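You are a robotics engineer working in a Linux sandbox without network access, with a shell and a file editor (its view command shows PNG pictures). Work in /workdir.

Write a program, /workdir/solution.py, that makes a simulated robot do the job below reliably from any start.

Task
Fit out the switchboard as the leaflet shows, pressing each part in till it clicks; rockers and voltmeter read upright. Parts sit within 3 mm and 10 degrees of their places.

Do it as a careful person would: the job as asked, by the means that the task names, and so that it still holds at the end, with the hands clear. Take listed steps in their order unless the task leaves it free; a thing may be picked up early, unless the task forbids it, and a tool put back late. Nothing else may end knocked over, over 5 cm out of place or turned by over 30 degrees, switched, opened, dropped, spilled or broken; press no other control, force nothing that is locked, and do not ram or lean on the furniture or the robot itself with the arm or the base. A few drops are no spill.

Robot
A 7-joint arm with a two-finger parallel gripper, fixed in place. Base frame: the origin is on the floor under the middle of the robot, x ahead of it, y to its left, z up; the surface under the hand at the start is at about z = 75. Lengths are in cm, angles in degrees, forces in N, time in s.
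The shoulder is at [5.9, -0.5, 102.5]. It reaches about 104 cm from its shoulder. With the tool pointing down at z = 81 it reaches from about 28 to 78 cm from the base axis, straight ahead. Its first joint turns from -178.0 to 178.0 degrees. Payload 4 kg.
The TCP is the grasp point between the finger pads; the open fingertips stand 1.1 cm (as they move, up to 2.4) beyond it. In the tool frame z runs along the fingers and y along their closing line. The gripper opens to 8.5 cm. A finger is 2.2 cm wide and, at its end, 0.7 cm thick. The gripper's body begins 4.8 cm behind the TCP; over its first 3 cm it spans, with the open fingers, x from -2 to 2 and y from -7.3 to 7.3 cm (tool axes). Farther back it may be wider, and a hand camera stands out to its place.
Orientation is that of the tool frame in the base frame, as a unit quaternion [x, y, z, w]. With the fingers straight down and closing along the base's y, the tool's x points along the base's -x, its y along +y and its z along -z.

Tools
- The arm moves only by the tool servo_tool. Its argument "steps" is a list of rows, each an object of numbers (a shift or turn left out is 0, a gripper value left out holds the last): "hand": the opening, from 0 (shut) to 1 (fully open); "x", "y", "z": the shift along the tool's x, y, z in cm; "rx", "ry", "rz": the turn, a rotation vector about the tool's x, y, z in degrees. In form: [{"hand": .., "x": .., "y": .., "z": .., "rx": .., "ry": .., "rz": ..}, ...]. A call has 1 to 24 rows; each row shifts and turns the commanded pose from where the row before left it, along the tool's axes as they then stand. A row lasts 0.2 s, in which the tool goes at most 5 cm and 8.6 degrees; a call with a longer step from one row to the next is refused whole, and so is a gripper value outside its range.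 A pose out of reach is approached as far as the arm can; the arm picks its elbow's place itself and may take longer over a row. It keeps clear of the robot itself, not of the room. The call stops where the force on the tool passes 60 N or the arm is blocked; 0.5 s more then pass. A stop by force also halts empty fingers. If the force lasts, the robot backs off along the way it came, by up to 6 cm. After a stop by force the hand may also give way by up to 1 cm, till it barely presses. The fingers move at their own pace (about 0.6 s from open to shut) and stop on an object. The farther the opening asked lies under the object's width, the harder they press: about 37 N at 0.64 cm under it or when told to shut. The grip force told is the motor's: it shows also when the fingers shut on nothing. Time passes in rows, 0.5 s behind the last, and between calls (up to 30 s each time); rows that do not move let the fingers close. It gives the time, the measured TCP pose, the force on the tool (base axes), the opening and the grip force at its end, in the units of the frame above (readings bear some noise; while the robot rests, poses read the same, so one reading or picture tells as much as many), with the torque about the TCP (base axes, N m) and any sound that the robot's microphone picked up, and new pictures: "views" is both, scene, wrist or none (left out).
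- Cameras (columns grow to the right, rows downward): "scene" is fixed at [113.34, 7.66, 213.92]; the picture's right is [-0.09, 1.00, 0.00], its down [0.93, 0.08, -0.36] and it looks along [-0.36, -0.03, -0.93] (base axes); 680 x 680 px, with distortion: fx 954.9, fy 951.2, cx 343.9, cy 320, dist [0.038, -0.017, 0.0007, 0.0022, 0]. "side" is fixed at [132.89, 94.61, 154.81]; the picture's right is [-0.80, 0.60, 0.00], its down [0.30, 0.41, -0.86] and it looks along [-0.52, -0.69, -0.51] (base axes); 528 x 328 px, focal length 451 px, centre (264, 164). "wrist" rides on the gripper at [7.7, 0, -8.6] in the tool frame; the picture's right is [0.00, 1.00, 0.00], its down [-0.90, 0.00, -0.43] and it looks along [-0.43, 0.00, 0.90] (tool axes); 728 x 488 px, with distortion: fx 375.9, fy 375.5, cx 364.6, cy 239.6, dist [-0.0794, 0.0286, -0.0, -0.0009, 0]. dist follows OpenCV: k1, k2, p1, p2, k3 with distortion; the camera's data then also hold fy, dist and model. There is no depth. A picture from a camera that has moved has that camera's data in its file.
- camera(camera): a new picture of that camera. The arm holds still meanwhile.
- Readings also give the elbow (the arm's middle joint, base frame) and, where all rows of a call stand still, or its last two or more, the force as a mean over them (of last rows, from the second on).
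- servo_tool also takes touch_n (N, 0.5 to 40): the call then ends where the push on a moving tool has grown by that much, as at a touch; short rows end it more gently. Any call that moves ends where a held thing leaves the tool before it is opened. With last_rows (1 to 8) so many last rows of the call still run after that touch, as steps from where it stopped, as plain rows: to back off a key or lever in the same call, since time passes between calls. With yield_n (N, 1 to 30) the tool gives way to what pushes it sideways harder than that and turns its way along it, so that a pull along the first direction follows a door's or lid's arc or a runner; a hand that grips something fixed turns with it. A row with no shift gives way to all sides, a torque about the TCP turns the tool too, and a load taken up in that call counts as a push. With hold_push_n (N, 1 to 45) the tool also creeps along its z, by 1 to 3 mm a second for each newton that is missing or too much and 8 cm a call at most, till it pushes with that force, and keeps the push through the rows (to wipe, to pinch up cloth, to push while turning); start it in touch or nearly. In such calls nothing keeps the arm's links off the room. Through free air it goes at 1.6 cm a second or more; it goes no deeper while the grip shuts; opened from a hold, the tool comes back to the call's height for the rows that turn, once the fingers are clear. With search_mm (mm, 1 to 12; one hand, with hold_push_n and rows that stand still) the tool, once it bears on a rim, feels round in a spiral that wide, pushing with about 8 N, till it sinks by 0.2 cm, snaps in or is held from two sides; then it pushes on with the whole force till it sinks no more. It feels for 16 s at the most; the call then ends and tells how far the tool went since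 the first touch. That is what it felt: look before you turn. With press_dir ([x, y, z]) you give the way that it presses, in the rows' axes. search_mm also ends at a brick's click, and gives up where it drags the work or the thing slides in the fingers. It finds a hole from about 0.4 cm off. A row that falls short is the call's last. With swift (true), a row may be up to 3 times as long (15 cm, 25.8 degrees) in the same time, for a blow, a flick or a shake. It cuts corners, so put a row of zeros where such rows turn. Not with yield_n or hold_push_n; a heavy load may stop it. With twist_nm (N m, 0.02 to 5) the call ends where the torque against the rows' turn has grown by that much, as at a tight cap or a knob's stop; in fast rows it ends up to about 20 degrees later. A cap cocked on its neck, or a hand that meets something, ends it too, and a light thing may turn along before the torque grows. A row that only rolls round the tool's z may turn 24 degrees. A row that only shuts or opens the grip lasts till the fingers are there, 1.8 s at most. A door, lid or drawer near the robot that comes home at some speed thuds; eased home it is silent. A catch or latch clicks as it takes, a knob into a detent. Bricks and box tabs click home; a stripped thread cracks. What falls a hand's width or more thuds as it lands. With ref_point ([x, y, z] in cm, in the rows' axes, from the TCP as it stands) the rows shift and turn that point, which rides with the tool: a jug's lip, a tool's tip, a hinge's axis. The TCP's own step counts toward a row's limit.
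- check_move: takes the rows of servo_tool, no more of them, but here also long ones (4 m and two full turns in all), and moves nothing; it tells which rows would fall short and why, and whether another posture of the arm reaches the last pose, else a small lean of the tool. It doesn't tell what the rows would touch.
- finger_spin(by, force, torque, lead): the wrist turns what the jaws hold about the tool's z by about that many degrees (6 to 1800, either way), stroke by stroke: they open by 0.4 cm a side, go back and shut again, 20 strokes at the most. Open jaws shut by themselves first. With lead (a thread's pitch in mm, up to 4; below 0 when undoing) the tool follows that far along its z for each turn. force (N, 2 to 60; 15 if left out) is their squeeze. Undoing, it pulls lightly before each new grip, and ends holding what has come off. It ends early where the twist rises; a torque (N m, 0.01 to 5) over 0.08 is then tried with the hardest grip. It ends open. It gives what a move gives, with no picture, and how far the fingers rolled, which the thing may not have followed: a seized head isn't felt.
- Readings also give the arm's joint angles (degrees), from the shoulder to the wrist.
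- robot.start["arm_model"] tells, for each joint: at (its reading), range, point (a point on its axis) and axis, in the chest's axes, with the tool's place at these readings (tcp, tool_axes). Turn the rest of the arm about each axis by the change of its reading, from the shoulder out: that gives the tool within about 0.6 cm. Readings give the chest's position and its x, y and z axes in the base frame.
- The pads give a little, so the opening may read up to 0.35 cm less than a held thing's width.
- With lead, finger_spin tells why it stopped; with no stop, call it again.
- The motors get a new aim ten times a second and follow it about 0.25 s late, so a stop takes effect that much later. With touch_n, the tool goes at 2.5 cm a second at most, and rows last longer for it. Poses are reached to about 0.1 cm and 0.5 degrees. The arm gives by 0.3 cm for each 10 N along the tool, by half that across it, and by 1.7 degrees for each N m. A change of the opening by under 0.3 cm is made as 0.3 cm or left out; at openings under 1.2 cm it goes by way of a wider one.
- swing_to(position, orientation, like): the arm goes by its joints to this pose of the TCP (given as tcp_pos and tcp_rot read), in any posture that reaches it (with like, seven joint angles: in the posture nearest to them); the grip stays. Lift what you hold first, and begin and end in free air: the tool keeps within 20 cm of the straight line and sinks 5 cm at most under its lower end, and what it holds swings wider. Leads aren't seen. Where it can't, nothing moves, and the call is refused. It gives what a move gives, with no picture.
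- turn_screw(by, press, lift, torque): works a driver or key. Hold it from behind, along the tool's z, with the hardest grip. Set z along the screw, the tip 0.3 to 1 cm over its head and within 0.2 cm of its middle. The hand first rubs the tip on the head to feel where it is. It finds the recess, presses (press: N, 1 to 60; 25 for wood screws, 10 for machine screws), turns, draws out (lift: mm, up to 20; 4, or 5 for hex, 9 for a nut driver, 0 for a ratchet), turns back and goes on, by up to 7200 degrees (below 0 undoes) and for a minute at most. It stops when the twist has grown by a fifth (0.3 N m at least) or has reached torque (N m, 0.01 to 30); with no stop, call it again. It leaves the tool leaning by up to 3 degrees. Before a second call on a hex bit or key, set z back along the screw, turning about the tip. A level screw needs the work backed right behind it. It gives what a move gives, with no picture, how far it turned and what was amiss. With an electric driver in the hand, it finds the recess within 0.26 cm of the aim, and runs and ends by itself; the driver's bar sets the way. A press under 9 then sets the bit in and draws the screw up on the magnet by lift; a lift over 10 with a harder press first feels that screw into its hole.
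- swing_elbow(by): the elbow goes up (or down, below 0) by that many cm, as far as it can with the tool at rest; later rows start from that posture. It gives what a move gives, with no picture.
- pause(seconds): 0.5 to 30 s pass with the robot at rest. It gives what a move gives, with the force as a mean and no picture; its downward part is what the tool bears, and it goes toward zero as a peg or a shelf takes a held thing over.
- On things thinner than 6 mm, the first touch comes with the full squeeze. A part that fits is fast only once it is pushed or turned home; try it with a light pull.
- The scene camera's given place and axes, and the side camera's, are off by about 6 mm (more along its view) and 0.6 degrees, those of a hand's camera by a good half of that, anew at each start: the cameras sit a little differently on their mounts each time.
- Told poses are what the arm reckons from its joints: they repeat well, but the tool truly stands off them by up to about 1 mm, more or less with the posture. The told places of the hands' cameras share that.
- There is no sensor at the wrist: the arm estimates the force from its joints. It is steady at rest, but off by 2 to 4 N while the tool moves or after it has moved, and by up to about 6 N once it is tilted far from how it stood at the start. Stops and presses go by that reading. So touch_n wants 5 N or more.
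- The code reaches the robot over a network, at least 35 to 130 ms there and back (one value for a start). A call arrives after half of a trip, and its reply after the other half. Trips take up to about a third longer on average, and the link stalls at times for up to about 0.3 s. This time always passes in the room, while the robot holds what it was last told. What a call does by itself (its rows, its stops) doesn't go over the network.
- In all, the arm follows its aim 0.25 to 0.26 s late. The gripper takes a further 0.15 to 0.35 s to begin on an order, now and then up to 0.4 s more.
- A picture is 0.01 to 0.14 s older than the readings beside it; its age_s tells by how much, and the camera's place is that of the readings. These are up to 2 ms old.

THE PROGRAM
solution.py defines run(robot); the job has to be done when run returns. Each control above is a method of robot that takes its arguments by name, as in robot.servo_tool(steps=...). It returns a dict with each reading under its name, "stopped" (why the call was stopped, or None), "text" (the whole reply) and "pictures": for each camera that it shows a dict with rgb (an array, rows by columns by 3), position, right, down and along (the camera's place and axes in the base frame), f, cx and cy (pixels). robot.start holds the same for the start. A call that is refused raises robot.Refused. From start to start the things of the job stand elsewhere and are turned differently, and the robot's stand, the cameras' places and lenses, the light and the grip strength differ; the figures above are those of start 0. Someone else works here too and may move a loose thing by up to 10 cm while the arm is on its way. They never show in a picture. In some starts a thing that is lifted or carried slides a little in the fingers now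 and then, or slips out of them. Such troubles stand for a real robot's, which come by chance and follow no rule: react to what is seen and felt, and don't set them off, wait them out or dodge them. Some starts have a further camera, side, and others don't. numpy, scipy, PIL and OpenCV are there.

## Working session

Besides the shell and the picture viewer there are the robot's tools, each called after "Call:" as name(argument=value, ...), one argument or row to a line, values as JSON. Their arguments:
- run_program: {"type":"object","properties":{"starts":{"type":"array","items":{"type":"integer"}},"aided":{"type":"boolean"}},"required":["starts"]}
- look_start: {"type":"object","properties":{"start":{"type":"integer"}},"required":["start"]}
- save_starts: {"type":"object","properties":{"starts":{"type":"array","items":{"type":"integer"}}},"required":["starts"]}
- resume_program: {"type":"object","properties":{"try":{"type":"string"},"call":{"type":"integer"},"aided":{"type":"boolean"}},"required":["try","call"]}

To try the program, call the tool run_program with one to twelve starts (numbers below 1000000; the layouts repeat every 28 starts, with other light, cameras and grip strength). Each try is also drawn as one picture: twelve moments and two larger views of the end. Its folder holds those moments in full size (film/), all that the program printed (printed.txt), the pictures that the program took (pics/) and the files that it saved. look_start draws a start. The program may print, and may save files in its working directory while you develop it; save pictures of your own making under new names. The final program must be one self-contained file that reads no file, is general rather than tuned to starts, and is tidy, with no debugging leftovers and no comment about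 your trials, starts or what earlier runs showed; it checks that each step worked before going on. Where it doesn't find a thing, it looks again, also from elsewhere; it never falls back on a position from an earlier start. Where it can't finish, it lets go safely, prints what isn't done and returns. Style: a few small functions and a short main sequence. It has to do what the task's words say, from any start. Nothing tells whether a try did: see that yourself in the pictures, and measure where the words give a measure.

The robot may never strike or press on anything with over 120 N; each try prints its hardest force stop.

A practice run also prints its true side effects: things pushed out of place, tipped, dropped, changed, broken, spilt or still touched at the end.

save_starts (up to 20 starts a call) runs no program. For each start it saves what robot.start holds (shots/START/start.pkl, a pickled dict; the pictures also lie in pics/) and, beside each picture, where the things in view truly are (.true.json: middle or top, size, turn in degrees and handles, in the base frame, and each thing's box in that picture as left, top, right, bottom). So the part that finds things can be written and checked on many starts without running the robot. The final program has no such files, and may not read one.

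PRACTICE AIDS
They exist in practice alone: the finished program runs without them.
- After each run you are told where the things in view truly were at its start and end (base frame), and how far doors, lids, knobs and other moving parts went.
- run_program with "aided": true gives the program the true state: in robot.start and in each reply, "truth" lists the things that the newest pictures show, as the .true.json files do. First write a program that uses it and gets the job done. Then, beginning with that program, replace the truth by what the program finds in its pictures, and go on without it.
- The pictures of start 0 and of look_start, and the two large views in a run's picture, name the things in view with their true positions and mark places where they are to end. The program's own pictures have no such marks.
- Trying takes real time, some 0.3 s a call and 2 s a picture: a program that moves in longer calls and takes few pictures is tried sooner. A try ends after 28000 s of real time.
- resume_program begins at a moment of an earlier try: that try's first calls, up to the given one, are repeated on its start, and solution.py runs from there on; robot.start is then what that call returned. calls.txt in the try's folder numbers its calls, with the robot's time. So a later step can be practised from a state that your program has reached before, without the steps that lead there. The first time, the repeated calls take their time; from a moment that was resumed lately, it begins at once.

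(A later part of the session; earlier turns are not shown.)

View /workdir/v/c.png

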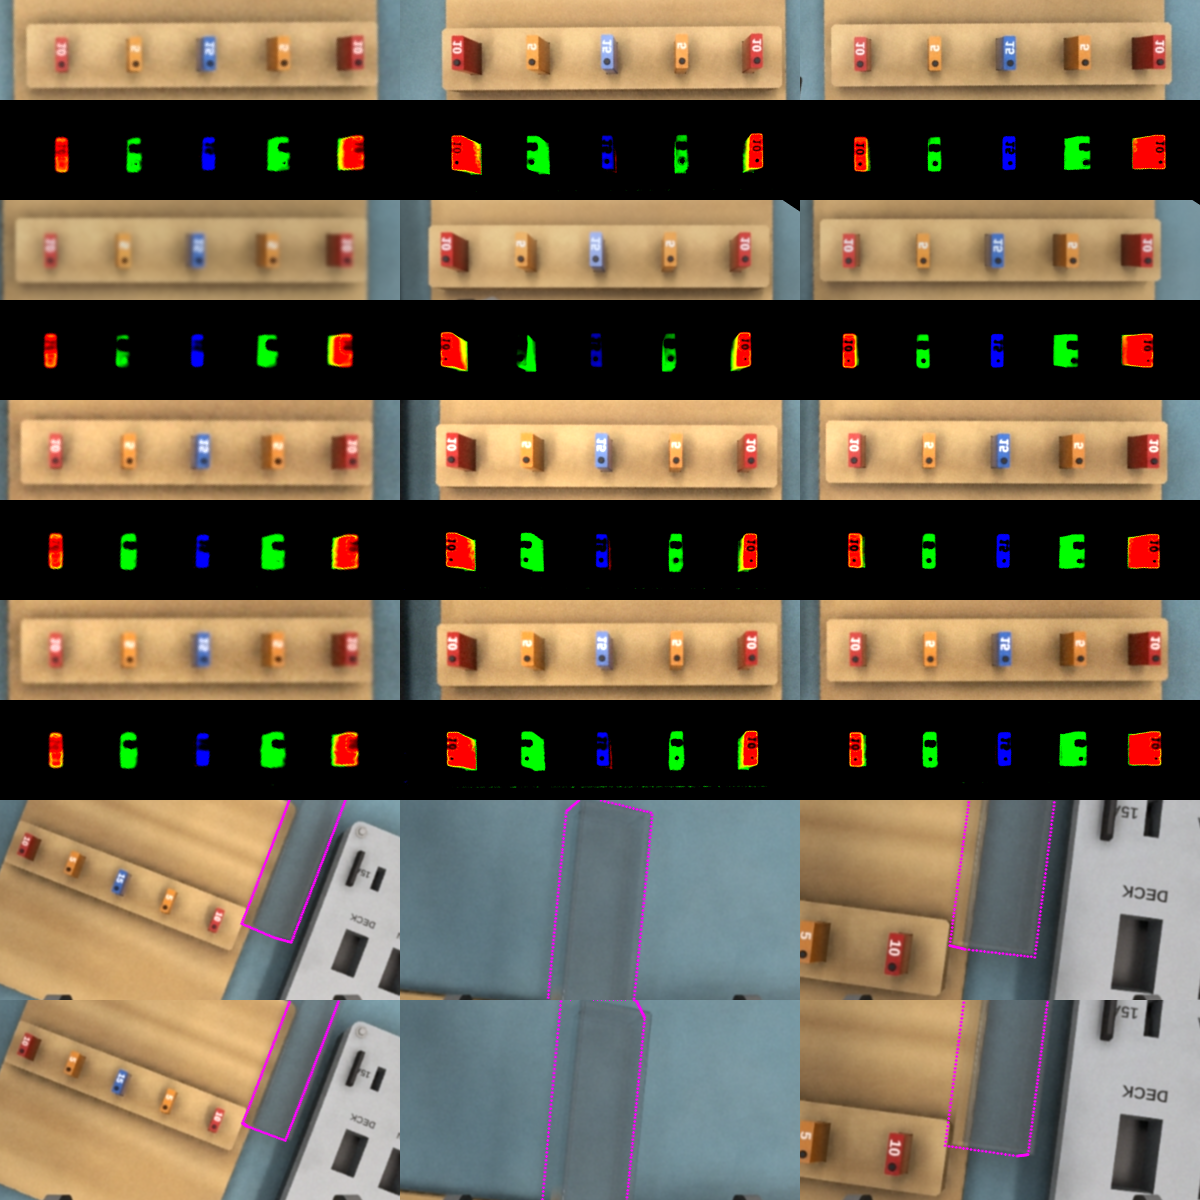

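```bash
cd /workdir; wc -l src/*.py dev/*.py; cat src/a_head.py src/b_parts.py
```

```text
   83 src/a_head.py
  104 src/b_parts.py
  210 src/c_see.py
  263 src/d_find.py
   80 src/e_body.py
   89 src/f_bench.py
  185 src/g_plan.py
  102 src/h_arm.py
  244 src/i_job.py
   59 dev/base.py
   50 dev/base2.py
   13 dev/dims.py
   20 dev/e1.py
   41 dev/e2.py
   33 dev/e3.py
   46 dev/fitcase.py
   39 dev/fitdims.py
   21 dev/grip_overlay.py
   35 dev/srch.py
   42 dev/t1.py
   22 dev/t2.py
   36 dev/t3.py
   15 dev/tl.py
 1832 total
"""Fit out the pontoon switchboard as its leaflet shows.

Each part is found by fitting its shape to hand-camera pictures, stood up on a
free spot of the mat if it lies, set over its place and pressed in till it clicks.
Lengths are in cm and angles in degrees; a pose is a 4 x 4 matrix in the base frame.
"""
import heapq
import itertools
import math
from collections import namedtuple
from dataclasses import dataclass, field
from functools import lru_cache

import cv2
import numpy as np
from numpy.linalg import inv, norm
from scipy.spatial.transform import Rotation

# ---------------------------------------------------------------- geometry

X, Y, Z = np.eye(3)


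def unit(v):
    return np.asarray(v, float) / norm(v)


def turn(axis, degrees):
    return cv2.Rodrigues(math.radians(degrees) * np.asarray(axis, float))[0]


def pose(place=(0, 0, 0), axes=np.eye(3)):
    T = np.eye(4)
    T[:3, :3], T[:3, 3] = axes, place
    return T


def apply(T, points):
    return np.asarray(points, float) @ T[:3, :3].T + T[:3, 3]


def shifted(T, by):
    return pose(T[:3, 3] + by, T[:3, :3])


def twisted(T, twist):
    """T moved by a shift and a rotation vector (radians) about its own origin."""
    return pose(T[:3, 3] + twist[:3], cv2.Rodrigues(twist[3:])[0] @ T[:3, :3])


def rotation_vector(R):
    return Rotation.from_matrix(R).as_rotvec(degrees=True)


def angle(a, b):
    return math.degrees(math.acos(np.clip(unit(a) @ unit(b), -1, 1)))


def heading(v):
    return math.degrees(math.atan2(v[1], v[0]))


def wrap(degrees):
    return (degrees + 180) % 360 - 180


def facing(direction):
    """The shortest turn that takes the z axis to this direction."""
    return turn(unit(np.cross(Z, direction) + 1e-9 * X), angle(Z, direction))


def slab(width, length, *heights, at=(0, 0)):
    """Corners of a rectangle at each of the heights."""
    return np.array([(at[0] + a * width / 2, at[1] + b * length / 2, z)
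                     for z in heights for a in (-1, 1) for b in (-1, 1)], float)


def disc(diameter, *heights, at=(0, 0)):
    """Points on a circle at each of the heights."""
    a = np.linspace(0, 2 * np.pi, 32, endpoint=False)
    return np.vstack([np.c_[at[0] + diameter / 2 * np.cos(a), at[1] + diameter / 2 * np.sin(a), 0 * a + z]
                      for z in heights])


# ---------------------------------------------------------------- the things of the job

TABLE, BOARD_TOP, HOLDER_TOP, PANEL = 75.0, 75.9, 77.35, 79.0
PITCH, ROCKER_ROW, BREAKER_ROW, ROUND_ROW = 4.4, 0.4, -6.4, 6.8    # places on the panel; its +y reads as up
LEAFLET_LEAN = turn(X, 63)

# A shape is a list of convex pieces, each a paint and its corners.
CASE = ([("light", np.vstack([disc(2, 0, at=(x, y)) for x in (-11.5, 11.5) for y in (-9.5, 9.5)]))]
        + [("dark", disc(2.96, 0.001, at=(x, ROUND_ROW))) for x in (-5, 5)]
        + [("dark", slab(2.12, 3.67, 0.001, at=(k * PITCH, ROCKER_ROW))) for k in range(-2, 3)]
        + [("dark", slab(0.76, 2.06, 0.001, at=(k * PITCH, BREAKER_ROW))) for k in range(-2, 3)])
LEAFLET = [("white", slab(42, 29.7, 0, 0.01, at=(0, 14.85)) @ LEAFLET_LEAN.T)]


# A way to take a part: the line the fingers close along, the width there, the points that the pads
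# can bear on, and whether it will do to press the part in.
Grip = namedtuple("Grip", "axis width zone firm")


@dataclass(eq=False)
class Part:
    """A part's own origin lies where it comes to bear, and its z points out of its seat."""
    name: str
    kind: str
    pieces: list
    grips: list
    lying: list              # the directions in it that can point up while it lies on its side
    seat: tuple              # on the panel
    spins: tuple             # the turns about its z in which it may be seated
    where: np.ndarray = None
    readable: bool = True    # False while it is not known which way up it reads
    seated: bool = False

    @property
    def corners(self):
        return np.vstack([corners for _, corners in self.pieces])

    @property
    def middle(self):
        return (self.corners.min(0) + self.corners.max(0)) / 2

    @property
    def centre(self):
        return apply(self.where, self.middle)

    @property
    def head(self):
        """The pieces that still show when it stands in a hole."""
        return [(paint, np.maximum(c, [-99, -99, 0])) for paint, c in self.pieces if c[:, 2].max() > 0]


def face(low, high):
    """Points spread evenly between two corners."""
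    return np.array(list(itertools.product(*[np.unique(np.linspace(a, b, 7)) for a, b in zip(low, high)])))


def tipped(tilt, spins):
    return [turn(Z, spin) @ turn(Y, tilt) @ Z for spin in spins]


def round_part(name, pieces, lying, seat, spins):
    corners = np.vstack([c for _, c in pieces])
    low, (radius, _, top) = corners[:, 2].min(), corners.max(0)
    rim = face((0, -0.2, 0.1), (0, 0.2, top - 0.05))
    grips = [Grip(turn(Z, a) @ X, 2 * radius, rim @ turn(Z, a).T, True) for a in range(0, 180, 15)]
    grips.append(Grip(Z, top - low, face((-0.9, -0.9, 0), (0.9, 0.9, 0)) + (top + low) / 2 * Z, False))
    return Part(name, name, pieces, grips, tipped(lying, range(0, 360, 15)), seat, spins)


def rocker(colour, slot):
    paddle = np.vstack([slab(2.25, 3.95, 0.34), slab(2.25, 0, 1.05, at=(0, -1.97)), slab(2.25, 0.7, 1.5, at=(0, 1.62))])
    pieces = [("black", slab(2.1, 3.56, -1.78, 0)), (colour, slab(2.5, 4.36, 0, 0.34)), (colour, paddle)]
    grips = [Grip(X, 2.4, face((0, -1, 0.3), (0, 1, 1.25)), True),
             Grip(Y, 4.3, face((-1.05, 0, 0), (1.05, 0, 0.9)), True),
             Grip(Z, 3.2, face((-1, -0.4, -0.15), (1, 1.7, -0.15)), False)]
    return Part(f"{colour} rocker", "rocker", pieces, grips, tipped(82, (0, 180)), (slot * PITCH, ROCKER_ROW, 0), (0,))


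def breaker(colour, slot):
    grips = [Grip(X, 0.7, face((0, -0.95, 0.5), (0, 0.95, 1.8)), True), Grip(Y, 2.0, face((-0.3, 0, 0.5), (0.3, 0, 1.8)), True)]
    return Part(f"{colour} breaker", "breaker", [(colour, slab(0.7, 2, -1.45, 1.85))], grips, tipped(90, (0, 180)),
                (slot * PITCH, BREAKER_ROW, 0), (0, 180))


def cover():
    grips = [Grip(Y, 3.8, face((x - 1, 0, 1), (x + 1, 0, 2.7)), x == 0) for x in (0, -2, 2, -4, 4)]
    return Part("cover", "cover", [("dark", slab(23.3, 3.8, 0, 2.8))], grips, [], (0, BREAKER_ROW, 0), (0, 180))


def leaflet_parts():
    """The parts in the leaflet's order, each with its place."""
    any_spin, body = tuple(range(0, 360, 15)), ("black", disc(2.86, -1.76, 0))
    dial = [body, ("metal", disc(3.7, 0, 1.2)), ("white", disc(3.5, 1.21))]
    return [round_part("voltmeter", dial, 76, (-5, ROUND_ROW, 0), (0,)),
            round_part("outlet", [body, ("black", disc(3.68, 0, 1.2))], 76, (5, ROUND_ROW, 0), any_spin),
            round_part("cap", [("red", disc(2.05, -0.85, 0)), ("red", disc(3.28, 0, 1.02))], 54, (5, ROUND_ROW, 1.2), any_spin),
            *[rocker(colour, k - 2) for k, colour in enumerate(["green", "white", "blue", "red", "yellow"])],
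            *[breaker(colour, k - 2) for k, colour in enumerate(["orange", "orange", "red", "red", "blue"])],
            cover()]


def one_of(kind):
    return next(part for part in leaflet_parts() if part.kind == kind)
```

```bash
cd /workdir; cat src/c_see.py src/d_find.py
```

```text
# ---------------------------------------------------------------- pictures

MAT = np.array([0.46, 0.574, 0.614])    # the mat's colour in a balanced picture


def ramp(value, level, width):
    return np.clip((value - level) / width + 0.5, 0, 1)


def colour_left(warmth):
    """The share of the bare wood's or mat's colour that each pixel has."""
    wood = warmth[(warmth > 0.36) & (warmth < 0.6)]
    return warmth / np.where(warmth > 0, np.median(wood) if wood.size > 2000 else 0.45, -0.25)


def paint_map(rgb, glare, paint):
    """How much each pixel of a balanced picture looks like this paint, from 0 to 1."""
    r, g, b = cv2.split(rgb)
    top, low = np.maximum(np.maximum(r, g), b), np.minimum(np.minimum(r, g), b)
    scale = top + 0.02
    saturation, warmth = (top - low) / scale, (r - b) / scale
    rules = {
        "green": lambda: ramp((g - np.maximum(r, b)) / scale, 0.1, 0.1),
        "blue": lambda: ramp((b - g) / scale, 0.2, 0.12),
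        "red": lambda: ramp((r - g - abs(g - b)) / scale, 0.2, 0.16),
        "yellow": lambda: ramp((g - b) / scale, 0.42, 0.1) * ramp(g / scale, 0.68, 0.06),
        "orange": lambda: ramp(warmth, 0.58, 0.08) * ramp(-abs(g / scale - 0.58), -0.16, 0.06) * ramp(top, 0.3, 0.1),
        "black": lambda: ramp(-top - (top - low), -0.37, 0.12) * ramp(-saturation, -0.42, 0.14),
        "white": lambda: ramp(-abs(warmth - 0.06), -0.17, 0.08) * ramp(-saturation, -0.25, 0.08) * ramp(top, 0.42, 0.1),
        "mat": lambda: ramp(-abs(warmth + 0.25), -0.07, 0.05) * ramp(-abs((b - g) / scale - 0.06), -0.07, 0.04),
        "wood": lambda: ramp(-abs(warmth - 0.39), -0.19, 0.06) * ramp(g / scale, 0.66, 0.04) * ramp(top, 0.42, 0.1),
        "clear": lambda: np.maximum(ramp(-abs(colour_left(warmth) - 0.6), -0.24, 0.16) * ramp(top, 0.32, 0.1), glare),
        "dark": lambda: -2.5 * np.log(scale),
        "light": lambda: 2.5 * np.log(r + 0.02),
    }
    return rules["white" if paint == "metal" else paint]().astype(np.float32)


class View:
    """A colour-balanced picture with its camera."""

    def __init__(self, picture, mount=np.eye(4)):
        axes = np.column_stack([picture["right"], picture["down"], picture["along"]])
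        self.told = pose(picture["position"], Rotation.from_matrix(axes).as_matrix())
        self.camera = self.told @ mount
        self.K = np.array([[picture["f"], 0, picture["cx"]], [0, picture.get("fy", picture["f"]), picture["cy"]], [0, 0, 1]])
        self.distortion = np.array(picture.get("dist", [0] * 5), float)
        rgb = cv2.GaussianBlur(np.asarray(picture["rgb"], np.float32), (0, 0), 0.7)
        r, g, b = rgb[::3, ::3].reshape(-1, 3).T
        mat = (g > 1.12 * r) & (b > 1.05 * r) & (b < 1.25 * g) & (r > 35)
        seen = np.median([r[mat], g[mat], b[mat]], axis=1) if mat.mean() > 0.02 else 230 * MAT
        self.rgb = (rgb * MAT / seen).astype(np.float32)
        self.glare = ramp(rgb.min(2), 235, 20)
        self.free = np.ones(rgb.shape[:2], np.float32)    # 0 where the hand hides the view
        self.maps = {}

    @property
    def eye(self):
        return self.camera[:3, 3]

    def paint(self, paint):
        if paint not in self.maps:
            self.maps[paint] = paint_map(self.rgb, self.glare, paint)
        return self.maps[paint]

    def project(self, points):
        local = (np.asarray(points, float) - self.eye) @ self.camera[:3, :3]
        depth = np.maximum(local[..., 2], 0.1)
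        x, y = np.clip(local[..., 0] / depth, -2.5, 2.5), np.clip(local[..., 1] / depth, -2.5, 2.5)
        k1, k2, p1, p2, k3 = self.distortion
        r2 = x * x + y * y
        gain = 1 + r2 * (k1 + r2 * (k2 + r2 * k3))
        u = x * gain + 2 * p1 * x * y + p2 * (r2 + 2 * x * x)
        v = y * gain + 2 * p2 * x * y + p1 * (r2 + 2 * y * y)
        return np.stack([self.K[0, 0] * u + self.K[0, 2], self.K[1, 1] * v + self.K[1, 2]], -1)

    def point_at(self, pixel, height):
        """Where the pixel's ray meets a level plane."""
        x, y = cv2.undistortPoints(np.array([[pixel]], float), self.K, self.distortion).ravel()
        ray = self.camera[:3, :3] @ [x, y, 1]
        return self.eye + ray * (height - self.eye[2]) / min(ray[2], -0.05)

    def cover(self, image, corners, value, margin=0):
        """Fill the part of `image` that a convex body covers."""
        hull = cv2.convexHull(self.project(corners).round().astype(np.int32))
        cv2.fillConvexPoly(image, hull, value)
        if margin:
            cv2.polylines(image, [hull], True, value, 2 * margin)

    def shown(self, paint, points):
        """How much of the paint shows at these points in space."""
        return sample(self.paint(paint) * self.free, self.project(points))


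def grid(frame, width, length, step):
    """Points on the x-y plane of a frame: rows along its y, columns along its x."""
    x, y = np.meshgrid(*[np.arange(step / 2 - side / 2, side / 2, step) for side in (width, length)])
    return apply(frame, np.stack([x, y, 0 * x], -1))


def sample(image, pixels):
    pixels = np.asarray(pixels, np.float32)
    values = cv2.remap(image, pixels if pixels.ndim == 3 else pixels[None], None, cv2.INTER_LINEAR)
    return values if pixels.ndim == 3 else values[0]


# ---------------------------------------------------------------- fitting shapes to pictures

ANY_WAY = np.eye(6)
UPRIGHT = ANY_WAY[:, [0, 1, 2, 5]]
ON_TABLE = ANY_WAY[:, [0, 1, 5]]


def back_to_front(pieces, eye_height):
    """The pieces of a shape are convex and stacked along its z."""
    return sorted(pieces, key=lambda p: -max(p[1][:, 2].min() - eye_height, eye_height - p[1][:, 2].max()))


def within(polygon, points):
    sides, offsets = np.roll(polygon, -1, 0) - polygon, points[:, None] - polygon
    return (sides[:, 0] * offsets[..., 1] - sides[:, 1] * offsets[..., 0] >= 0).all(1)


def outline(view, pieces, T):
    """For each piece: its paint, points where its outline shows, their pixels and outward normals."""
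    def flat(points):
        return (points[:, :2] - view.eye[:2]) / np.maximum(view.eye[2] - points[:, 2:], 0.5)

    eye_height, layers = apply(inv(T), view.eye)[2], []
    for paint, corners in back_to_front(pieces, eye_height):
        if np.ptp(corners[:, 2]) > 0 or eye_height > corners[0, 2]:
            corners = apply(T, corners)
            layers.append((paint, corners[cv2.convexHull(flat(corners).astype(np.float32), returnPoints=False).ravel()]))
    for index, (paint, ring) in enumerate(layers):
        if paint is None:
            continue
        sides = np.roll(ring, -1, 0) - ring
        lengths = norm(sides, axis=1) + 1e-9
        ends = np.cumsum(lengths)
        steps = np.arange(0.1, ends[-1], 0.2)
        side = np.searchsorted(ends, steps)
        along = sides[side] / lengths[side, None]
        points = ring[side] + along * (steps - ends[side] + lengths[side])[:, None]
        tangent = flat(points + 0.01 * along) - flat(points)
        beyond = flat(points) + 0.004 * tangent[:, ::-1] * [1, -1] / (norm(tangent, axis=1, keepdims=True) + 1e-12)
        shows = np.ones(len(points), bool)
        for other, (other_paint, other_ring) in enumerate(layers):
            if other > index or (other < index and other_paint == paint):
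                shows &= ~within(flat(other_ring), beyond)
        pixels = view.project(points)
        tangent = view.project(points + 0.01 * along) - pixels
        normals = tangent[:, ::-1] * [-1, 1] / (norm(tangent, axis=1, keepdims=True) + 1e-12)
        shows &= np.minimum(sample(view.free, pixels + 3 * normals), sample(view.free, pixels - 3 * normals)) > 0.9
        if shows.any():
            yield paint, points[shows], pixels[shows], normals[shows]


def nearest_edges(view, paint, pixels, normals, reach):
    """How far along each normal the paint ends in the picture (NaN where it does not)."""
    steps = np.arange(-reach - 2.5, reach + 2.6, 0.5)
    line = pixels[:, None] + steps[:, None] * normals[:, None]
    colour, amount = sample(view.rgb, line), sample(view.paint(paint), line)
    slope = norm(colour[:, 6:-4] - colour[:, 4:-6], axis=2)
    drop = np.clip(amount[:, :-10] - amount[:, 10:], 0, 1) * (sample(view.free, line[:, 5:-5]) > 0.9)
    strength = slope * drop
    best = (strength * (1 - 0.5 * (steps[5:-5] / reach) ** 2)).argmax(1).clip(1, len(steps) - 12)
    rows = np.arange(len(best))
    before, peak, after = (strength[rows, best + k] for k in (-1, 0, 1))
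    fraction = np.clip(0.5 * (before - after) / np.minimum(before - 2 * peak + after, -1e-9), -2, 2)
    found = (drop[rows, best] > 0.15) & (slope[rows, best] > 0.012)
    return np.where(found, steps[5:-5][best] + 0.5 * fraction, np.nan)


def edge_equations(view, pieces, T, reach):
    """Outline points, how their pixels move outward as they shift, and how far out their edges lie."""
    rows = [(np.zeros((0, 3)), np.zeros((0, 3)), np.zeros(0))]
    for paint, points, pixels, normals in outline(view, pieces, T):
        gains = np.stack([((view.project(points + 0.01 * e) - pixels) * normals).sum(1) / 0.01 for e in (X, Y, Z)], 1)
        rows.append((points, gains, nearest_edges(view, paint, pixels, normals, reach)))
    return [np.concatenate(column) for column in zip(*rows)]


def twist_rows(points, gains, centre):
    return np.hstack([gains, np.cross(points - centre, gains)])


def robust_solve(A, b, scale, damping):
    A, b = A[np.isfinite(b)], b[np.isfinite(b)]
    x = np.zeros(A.shape[1])
    for spread in (3 * scale, 1.5 * scale, scale, scale):
        weighted = A.T / (1 + ((b - A @ x) / spread) ** 2) ** 2
        x = np.linalg.solve(weighted @ A + damping * np.eye(len(x)), weighted @ b)
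    return x


def refine(views, pieces, T, freedom=ANY_WAY, reaches=(9, 7, 5, 4, 3, 2)):
    """Move the shape, within its freedom, till its outline lies on the pictures' edges."""
    for reach in reaches:
        points, gains, offsets = map(np.concatenate, zip(*[edge_equations(v, pieces, T, reach) for v in views]))
        A = twist_rows(points, gains, T[:3, 3]) @ freedom
        T = twisted(T, freedom @ robust_solve(A, offsets, reach / 3, 30.0 * reach))
    return T


def support(views, pieces, T, reach=3):
    """The share of the shape's outline that the pictures bear out."""
    pieces = [(None if paint == "metal" and angle(T[:3, 2], Z) < 45 else paint, corners) for paint, corners in pieces]
    offsets = np.concatenate([edge_equations(view, pieces, T, reach)[2] for view in views])
    return np.nansum(np.exp(-(2 * offsets / reach) ** 2)) / (len(offsets) + 5)



# ---------------------------------------------------------------- finding things

HALF_TURN = pose(axes=turn(Z, 180))
NEEDLE = 225    # where the voltmeter's needle rests when the dial reads upright
CASE_STENCIL = [(-1, slab(29, 25, 0)), (1, slab(25, 21, 0))] + [(-4, corners) for _, corners in CASE[1:]]
LEAFLET_STENCIL = [(-2, slab(50, 6, 0, at=(0, 1))), (1, slab(42, 4, 0, at=(0, 2)))]
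HOLDER_STENCIL = [(1, slab(22, 3.4, 0))] + [(-3, slab(0.8, 2, 0, at=(k * PITCH, 0))) for k in range(-2, 3)]
COVER_STENCIL = [(-0.7, slab(27, 7.4, 0)), (1, slab(23.3, 4, 0))]

Fit = namedtuple("Fit", "score pose")


def best(fits):
    return max(fits, key=lambda fit: fit.score, default=Fit(0, None))


def best_fit(views, pieces, guesses, freedom, reaches=(7, 5, 4, 3, 2)):
    """The guess that the pictures bear out best once it is refined."""
    return best(Fit(support(views, pieces, T), T) for T in (refine(views, pieces, T, freedom, reaches) for T in guesses))


def peaks(chart, points, count, apart):
    """The highest values of a chart, and their points in space."""
    radius = round(apart / norm(points[0, 1] - points[0, 0]))
    for _ in range(count):
        _, value, _, cell = cv2.minMaxLoc(chart)
        yield value, points[cell[::-1]]
        cv2.circle(chart, cell, radius, -1e9, -1)


def matches(chart, points, stencil, yaws, count):
    """Level poses, best first, where a stencil of weighted areas takes in the most of a chart."""
    step, found, kept = norm(points[0, 1] - points[0, 0]), [], []
    reach = math.ceil(norm(stencil[0][1], axis=1).max() / step)
    for yaw in yaws:
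        kernel = np.zeros((2 * reach + 1,) * 2, np.float32)
        for weight, corners in stencil:
            cells = (corners @ turn(Z, yaw).T)[:, :2] / step + reach
            cv2.fillConvexPoly(kernel, cv2.convexHull(cells.round().astype(np.int32)), weight)
        scores = cv2.filter2D(chart, -1, kernel, borderType=cv2.BORDER_CONSTANT)
        found += [Fit(score, pose(point, turn(Z, yaw))) for score, point in peaks(scores, points, count, 4)]
    for score, T in sorted(found, key=lambda fit: -fit.score):
        if score > 0 and len(kept) < count and all(norm(T[:3, 3] - other[:3, 3]) > 4 for other in kept):
            kept.append(T)
    return kept


def find_case(view):
    points = grid(pose(view.point_at(view.K[:2, 2], PANEL)), 130, 130, 0.4)
    guesses = matches(view.shown("white", points), points, CASE_STENCIL, range(0, 360, 4), 2)
    return best_fit([view], CASE, guesses + [T @ HALF_TURN for T in guesses], ON_TABLE)


def calibrate(views, case):
    """The case's pose and the camera's offset from its told place that fit pictures from several sides."""
    mount = inv(views[0].told) @ views[0].camera
    for reach in (20, 16, 12, 8, 5, 3, 2):
        rows, offsets = [], []
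        for view in views:
            points, gains, offset = edge_equations(view, CASE, case, reach)
            axes = view.camera[:3, :3]
            rows.append(np.hstack([twist_rows(points, gains, case[:3, 3]) @ ON_TABLE,
                                   -twist_rows((points - view.eye) @ axes, gains @ axes, 0)]))
            offsets.append(offset)
        change = robust_solve(np.vstack(rows), np.concatenate(offsets), reach / 3, 30)
        case, mount = twisted(case, ON_TABLE @ change[:3]), mount @ twisted(np.eye(4), change[3:])
        for view in views:
            view.camera = view.told @ mount
    return case, mount


def find_leaflet(view, case):
    """It stands between the robot and the case, and faces the case."""
    points = grid(pose([*0.7 * case[:2, 3], TABLE + 0.2]), 90, 90, 0.4)
    yaws = heading(case[:3, 3]) + 90 + np.arange(-45, 46, 3)
    return best_fit([view], LEAFLET, matches(view.shown("white", points), points, LEAFLET_STENCIL, yaws, 2), ON_TABLE)


def find_boards(view, case):
    """The pose and size of the top of each wooden board."""
    points = grid(pose([*case[:2, 3], BOARD_TOP]), 110, 110, 0.25)
    wood = cv2.morphologyEx((view.shown("wood", points) > 0.5).astype(np.uint8), cv2.MORPH_OPEN, np.ones((3, 3)))
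    for contour in cv2.findContours(wood, cv2.RETR_EXTERNAL, cv2.CHAIN_APPROX_SIMPLE)[0]:
        if cv2.contourArea(contour) * 0.25 ** 2 > 150:
            middle, sides, yaw = cv2.minAreaRect(points[contour[:, 0, 1], contour[:, 0, 0], :2].astype(np.float32))
            yield pose([*middle, BOARD_TOP], turn(Z, yaw)), np.array(sides)


def find_holder(view, boards):
    """The ridge along the middle of a board in which the breakers stand in a row."""
    fits = []
    for board, _ in boards:
        points = grid(pose([*board[:2, 3], HOLDER_TOP + 1]), 28, 28, 0.2)
        chart = view.shown("wood", points) - view.shown("orange", points)
        for T in matches(chart, points, HOLDER_STENCIL, heading(board[:3, 0]) + np.array([0, 90]), 1):
            slots = view.shown("wood", apply(T, [(k * PITCH, 0, 0) for k in range(-2, 3)]))
            fits.append(Fit(-slots.mean() - 0.1 * norm(T[:2, 3] - board[:2, 3]), shifted(T, -Z)))
    return best(fits).pose


def find_spots(view, case):
    """Free places on the mat within easy reach, each with its free radius."""
    points = grid(pose([*SHOULDER[:2], TABLE]), 170, 170, 0.5)
    room = 0.5 * cv2.distanceTransform((view.shown("mat", points) > 0.5).astype(np.uint8), cv2.DIST_L2, 5)
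    merit = (np.minimum(room, 14) - 0.5 * abs(norm(points[..., :2] - SHOULDER[:2], axis=2) - 50)
             - 0.3 * norm(points - case[:3, 3], axis=2) - 1e3 * (room < 6))
    return [(point, room[tuple(np.argwhere((points == point).all(2))[0])])
            for value, point in peaks(merit, points, 16, 7) if value > -500]


@lru_cache(maxsize=None)
def looks(kind):
    """A part's turns, and how it looks from afar in each: 6 cm square, its head's paint and its black apart."""
    part, spins = one_of(kind), range(0, 360, 24) if kind in ("rocker", "breaker") else [0]
    heights = np.linspace(1, -1, 64 if len(spins) > 1 else 160)
    turns = [facing(turn(Z, 137.5 * k) @ [math.sqrt(1 - z * z), 0, z]) @ turn(Z, spin)
             for k, z in enumerate(heights) for spin in spins]
    middle, images = part.pieces[-1][1].mean(0), []
    for R in turns:
        image = np.zeros((144, 144, 3), np.uint8)
        for paint, corners in back_to_front(part.pieces, 1000 * R[2, 2]):
            cells = (((corners - middle) @ R.T)[:, :2] * 24 + 71.5).round().astype(np.int32)
            cv2.fillConvexPoly(image, cv2.convexHull(cells), (0, 255, 0) if paint == "black" else (255, 0, 0))
        images.append(cv2.resize(image, (36, 36), interpolation=cv2.INTER_AREA)[..., :2].transpose(2, 0, 1).ravel())
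    return np.array(turns), np.array(images, np.float32), middle


def attitudes(view, part, spot, floor):
    """A few unlike poses in which the part would look as the picture does at the spot."""
    turns, images, middle = looks(part.kind)
    frame = pose(spot, facing(unit(view.eye - spot)))
    points = grid(frame, 9, 9, 1 / 6)
    seen = sample(view.free, view.project(points))
    paints = np.stack([2 * view.shown(paint, points) - seen for paint in (part.pieces[-1][0], "black")])
    scores = np.lib.stride_tricks.sliding_window_view(paints, (2, 36, 36)).reshape(19 * 19, -1) @ images.T
    telling = (1, 2) if part.kind in ("rocker", "breaker") else (2,)
    ranked, kept = np.argsort(-scores.max(0)), []
    upright = ranked[turns[ranked, :, 2] @ frame[2, :3] > 0.94]
    for k in [upright[0], *ranked[:60]]:
        R = frame[:3, :3] @ turns[k]
        if len(kept) < 6 and all(max(angle(R[:, i], T[:3, i]) for i in telling) > 30 for T in kept):
            row, column = divmod(scores[:, k].argmax(), 19)
            T = pose(apply(frame, [(column - 9) / 6, (row - 9) / 6, 0]) - R @ middle, R)
            ray = view.eye - T[:3, 3]
            kept.append(shifted(T, ray * (floor - apply(T, part.corners)[:, 2].min()) / ray[2]))
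    return kept


def likeness(views, part, T):
    """The support for a pose; the ends of the long cover count as much as its sides."""
    whole = support(views, part.pieces, T)
    return (whole + support(views, part.pieces + [(None, slab(21, 7, 0, 2.9))], T)) / 2 if part.kind == "cover" else whole


def settle(bench, views, part, T, reaches=(9, 7, 5, 4, 3, 2)):
    """The part's pose refined from T. It has to rest on something, and most likely does so squarely."""
    if part.kind == "breaker" and bench.in_holder(T[:3, 3]) and angle(T[:3, 2], Z) < 1:
        fit = best_fit(views, part.head, [T], ON_TABLE, reaches)
        return Fit(fit.score + 0.3, fit.pose)
    T = refine(views, part.pieces, T, ANY_WAY, reaches)
    fits = [Fit(0, T)]
    up = T[:3, :3] @ max([Z] + part.lying, key=lambda up: T[2, :3] @ up)
    if angle(up, Z) < 20:
        pivot = pose(apply(T, part.pieces[-1][1].mean(0)))
        square = refine(views, part.pieces, pivot @ pose(axes=facing(up).T) @ inv(pivot) @ T, UPRIGHT, reaches[-3:])
        fits.append(Fit(0.07, square))
    return best(Fit(bonus + likeness(views, part, T) - bench.unrest(apply(T, part.corners)), T) for bonus, T in fits)


def cover_sightings(bench, views, part, points, allowed):
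    seen = sum(sample(view.free, view.project(points)) for view in views)
    chart = allowed * sum(view.shown("clear", points) for view in views) / np.maximum(seen, 1)
    for T in matches(chart, points, COVER_STENCIL, range(0, 180, 4), 2):
        leanings = [T @ pose([x, 0, -0.7], turn(X, roll)) @ pose([0, 0, -1.4]) for roll in (0, -16, 16) for x in (0, -1.2, 1.2)]
        yield best(settle(bench, views, part, guess, (12, 9, 6, 4, 3, 2)) for guess in leanings)


def sightings(bench, views, part, centre, size, on_case=False):
    """Fits of whatever looks like the part within a square round the centre."""
    view, size = views[0], size + 24 * (part.kind == "cover")
    points = grid(pose([*centre[:2], (PANEL if on_case else BOARD_TOP) + 1.7]), size, size, 0.25)
    allowed = bench.unexplained(view, points, on_case)
    if part.kind == "cover":
        yield from cover_sightings(bench, views, part, points, allowed)
        return
    for paint in ["white", "black"] if part.kind == "voltmeter" else [part.pieces[-1][0]]:
        chart = view.shown(paint, points) * allowed
        chart = cv2.blur(chart, (4, 4) if part.kind == "breaker" else (7, 7)) - 1.3 * cv2.blur(chart, (45, 45))
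        for share, spot in peaks(chart, points, 9 if paint == "black" else 5, 2.8):
            if share < 0.15:
                break
            guesses = attitudes(view, part, spot, bench.floor(spot[None], 0)[0])
            if part.kind == "breaker" and bench.in_holder(spot):
                guesses = [pose([*view.point_at(view.project(spot), HOLDER_TOP + 1.3)[:2], HOLDER_TOP], bench.holder[:3, :3])]
            fit = best(settle(bench, views, part, T) for T in guesses)
            if part.kind == "rocker":
                fit = best([fit, settle(bench, views, part, fit.pose @ HALF_TURN, (5, 4, 3, 2))])
            yield fit


def in_sight(views, point):
    return all(sample(view.free, view.project(point + slab(3, 3, 0))).min() > 0.9 for view in views)


def update_parts(bench, views, centre, size, wanted=None, on_case=False):
    """Check the loose parts in sight and search for those that are missing, no two in one place.

    Returns the parts that were seen.
    """
    claims, seen = [], []
    for part in bench.parts:
        if part.seated or not (part is wanted or part.where is None or in_sight(views, part.centre)):
            continue
        fits = [] if part.where is None else [settle(bench, views, part, part.where, (5, 4, 3, 2))]
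        if best(fits).score < 0.6 or (part is wanted and part.kind != "breaker"):
            fits += sightings(bench, views, part, centre, size, on_case and part is wanted)
        for score, T in fits:
            stayed = part.where is not None and norm(apply(T, part.middle) - part.centre) < 1.5
            if score > (0.4 if stayed else 0.5 if part is wanted else 0.55):
                claims.append((score + 0.1 * stayed, part, T))
    for _, part, T in sorted(claims, key=lambda claim: -claim[0]):
        if part not in seen and all(norm(apply(T, part.middle) - other.centre) > 2.3 for other in seen):
            part.where = T
            seen.append(part)
    for other in bench.others(None):
        if not other.seated and other not in seen and any(norm(other.centre - part.centre) < 2.3 for part in seen):
            other.where = None
    return seen


def needle_turn(views, T):
    """How far the voltmeter's dial is turned from T, by its red needle; None if that does not show."""
    turns, radii = np.arange(0, 360, 2), np.linspace(0.5, 1.25, 8)
    rays = np.array([[turn(Z, NEEDLE + a) @ [r, 0, 1.23] for r in radii] for a in turns])
    colour = np.mean([sample(view.rgb, view.project(apply(T, rays))) for view in views], axis=(0, 2))
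    redness = colour[:, 0] - colour[:, 1]
    redness -= np.median(redness)
    reddest = turns[redness.argmax()]
    return reddest if redness.max() > max(0.015, 2 * redness[abs(wrap(turns - reddest)) > 30].max()) else None


def lettering_turn(views, T):
    """0 or 180: a rocker's name stands just below its middle, with a blank above; None if that does not show."""
    ink = np.zeros(2)
    for view in views:
        bands = [view.project(grid(T @ pose([0, y, 1.27 + 0.13 * y]), 1.7, 0.6, 0.05)) for y in (-0.45, 0.45)]
        if min(sample(view.free, band).min() for band in bands) > 0.9:
            ink += [abs(np.diff(sample(view.rgb, band).mean(2), axis=1)).mean() for band in bands]
    return 180 * ink.argmax() if ink.max() > 1.6 * ink.min() + 0.002 else None


def read_way_up(views, part):
    """Turn the part's pose to the way that its face reads, if that matters and can be seen."""
    reader = {"voltmeter": needle_turn, "rocker": lettering_turn}.get(part.kind)
    facing_us = [view for view in views if angle(view.eye - part.centre, part.where[:3, 2]) < 50]
    spin = 0 if reader is None else reader(facing_us, part.where) if facing_us else None
    part.readable = spin is not None
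    if spin:
        part.where = part.where @ pose(axes=turn(Z, spin))
        if part.kind == "rocker":
            part.where = refine(views, part.pieces, part.where, UPRIGHT if part.where[2, 2] > 0.999 else ANY_WAY, (4, 3, 2))
```

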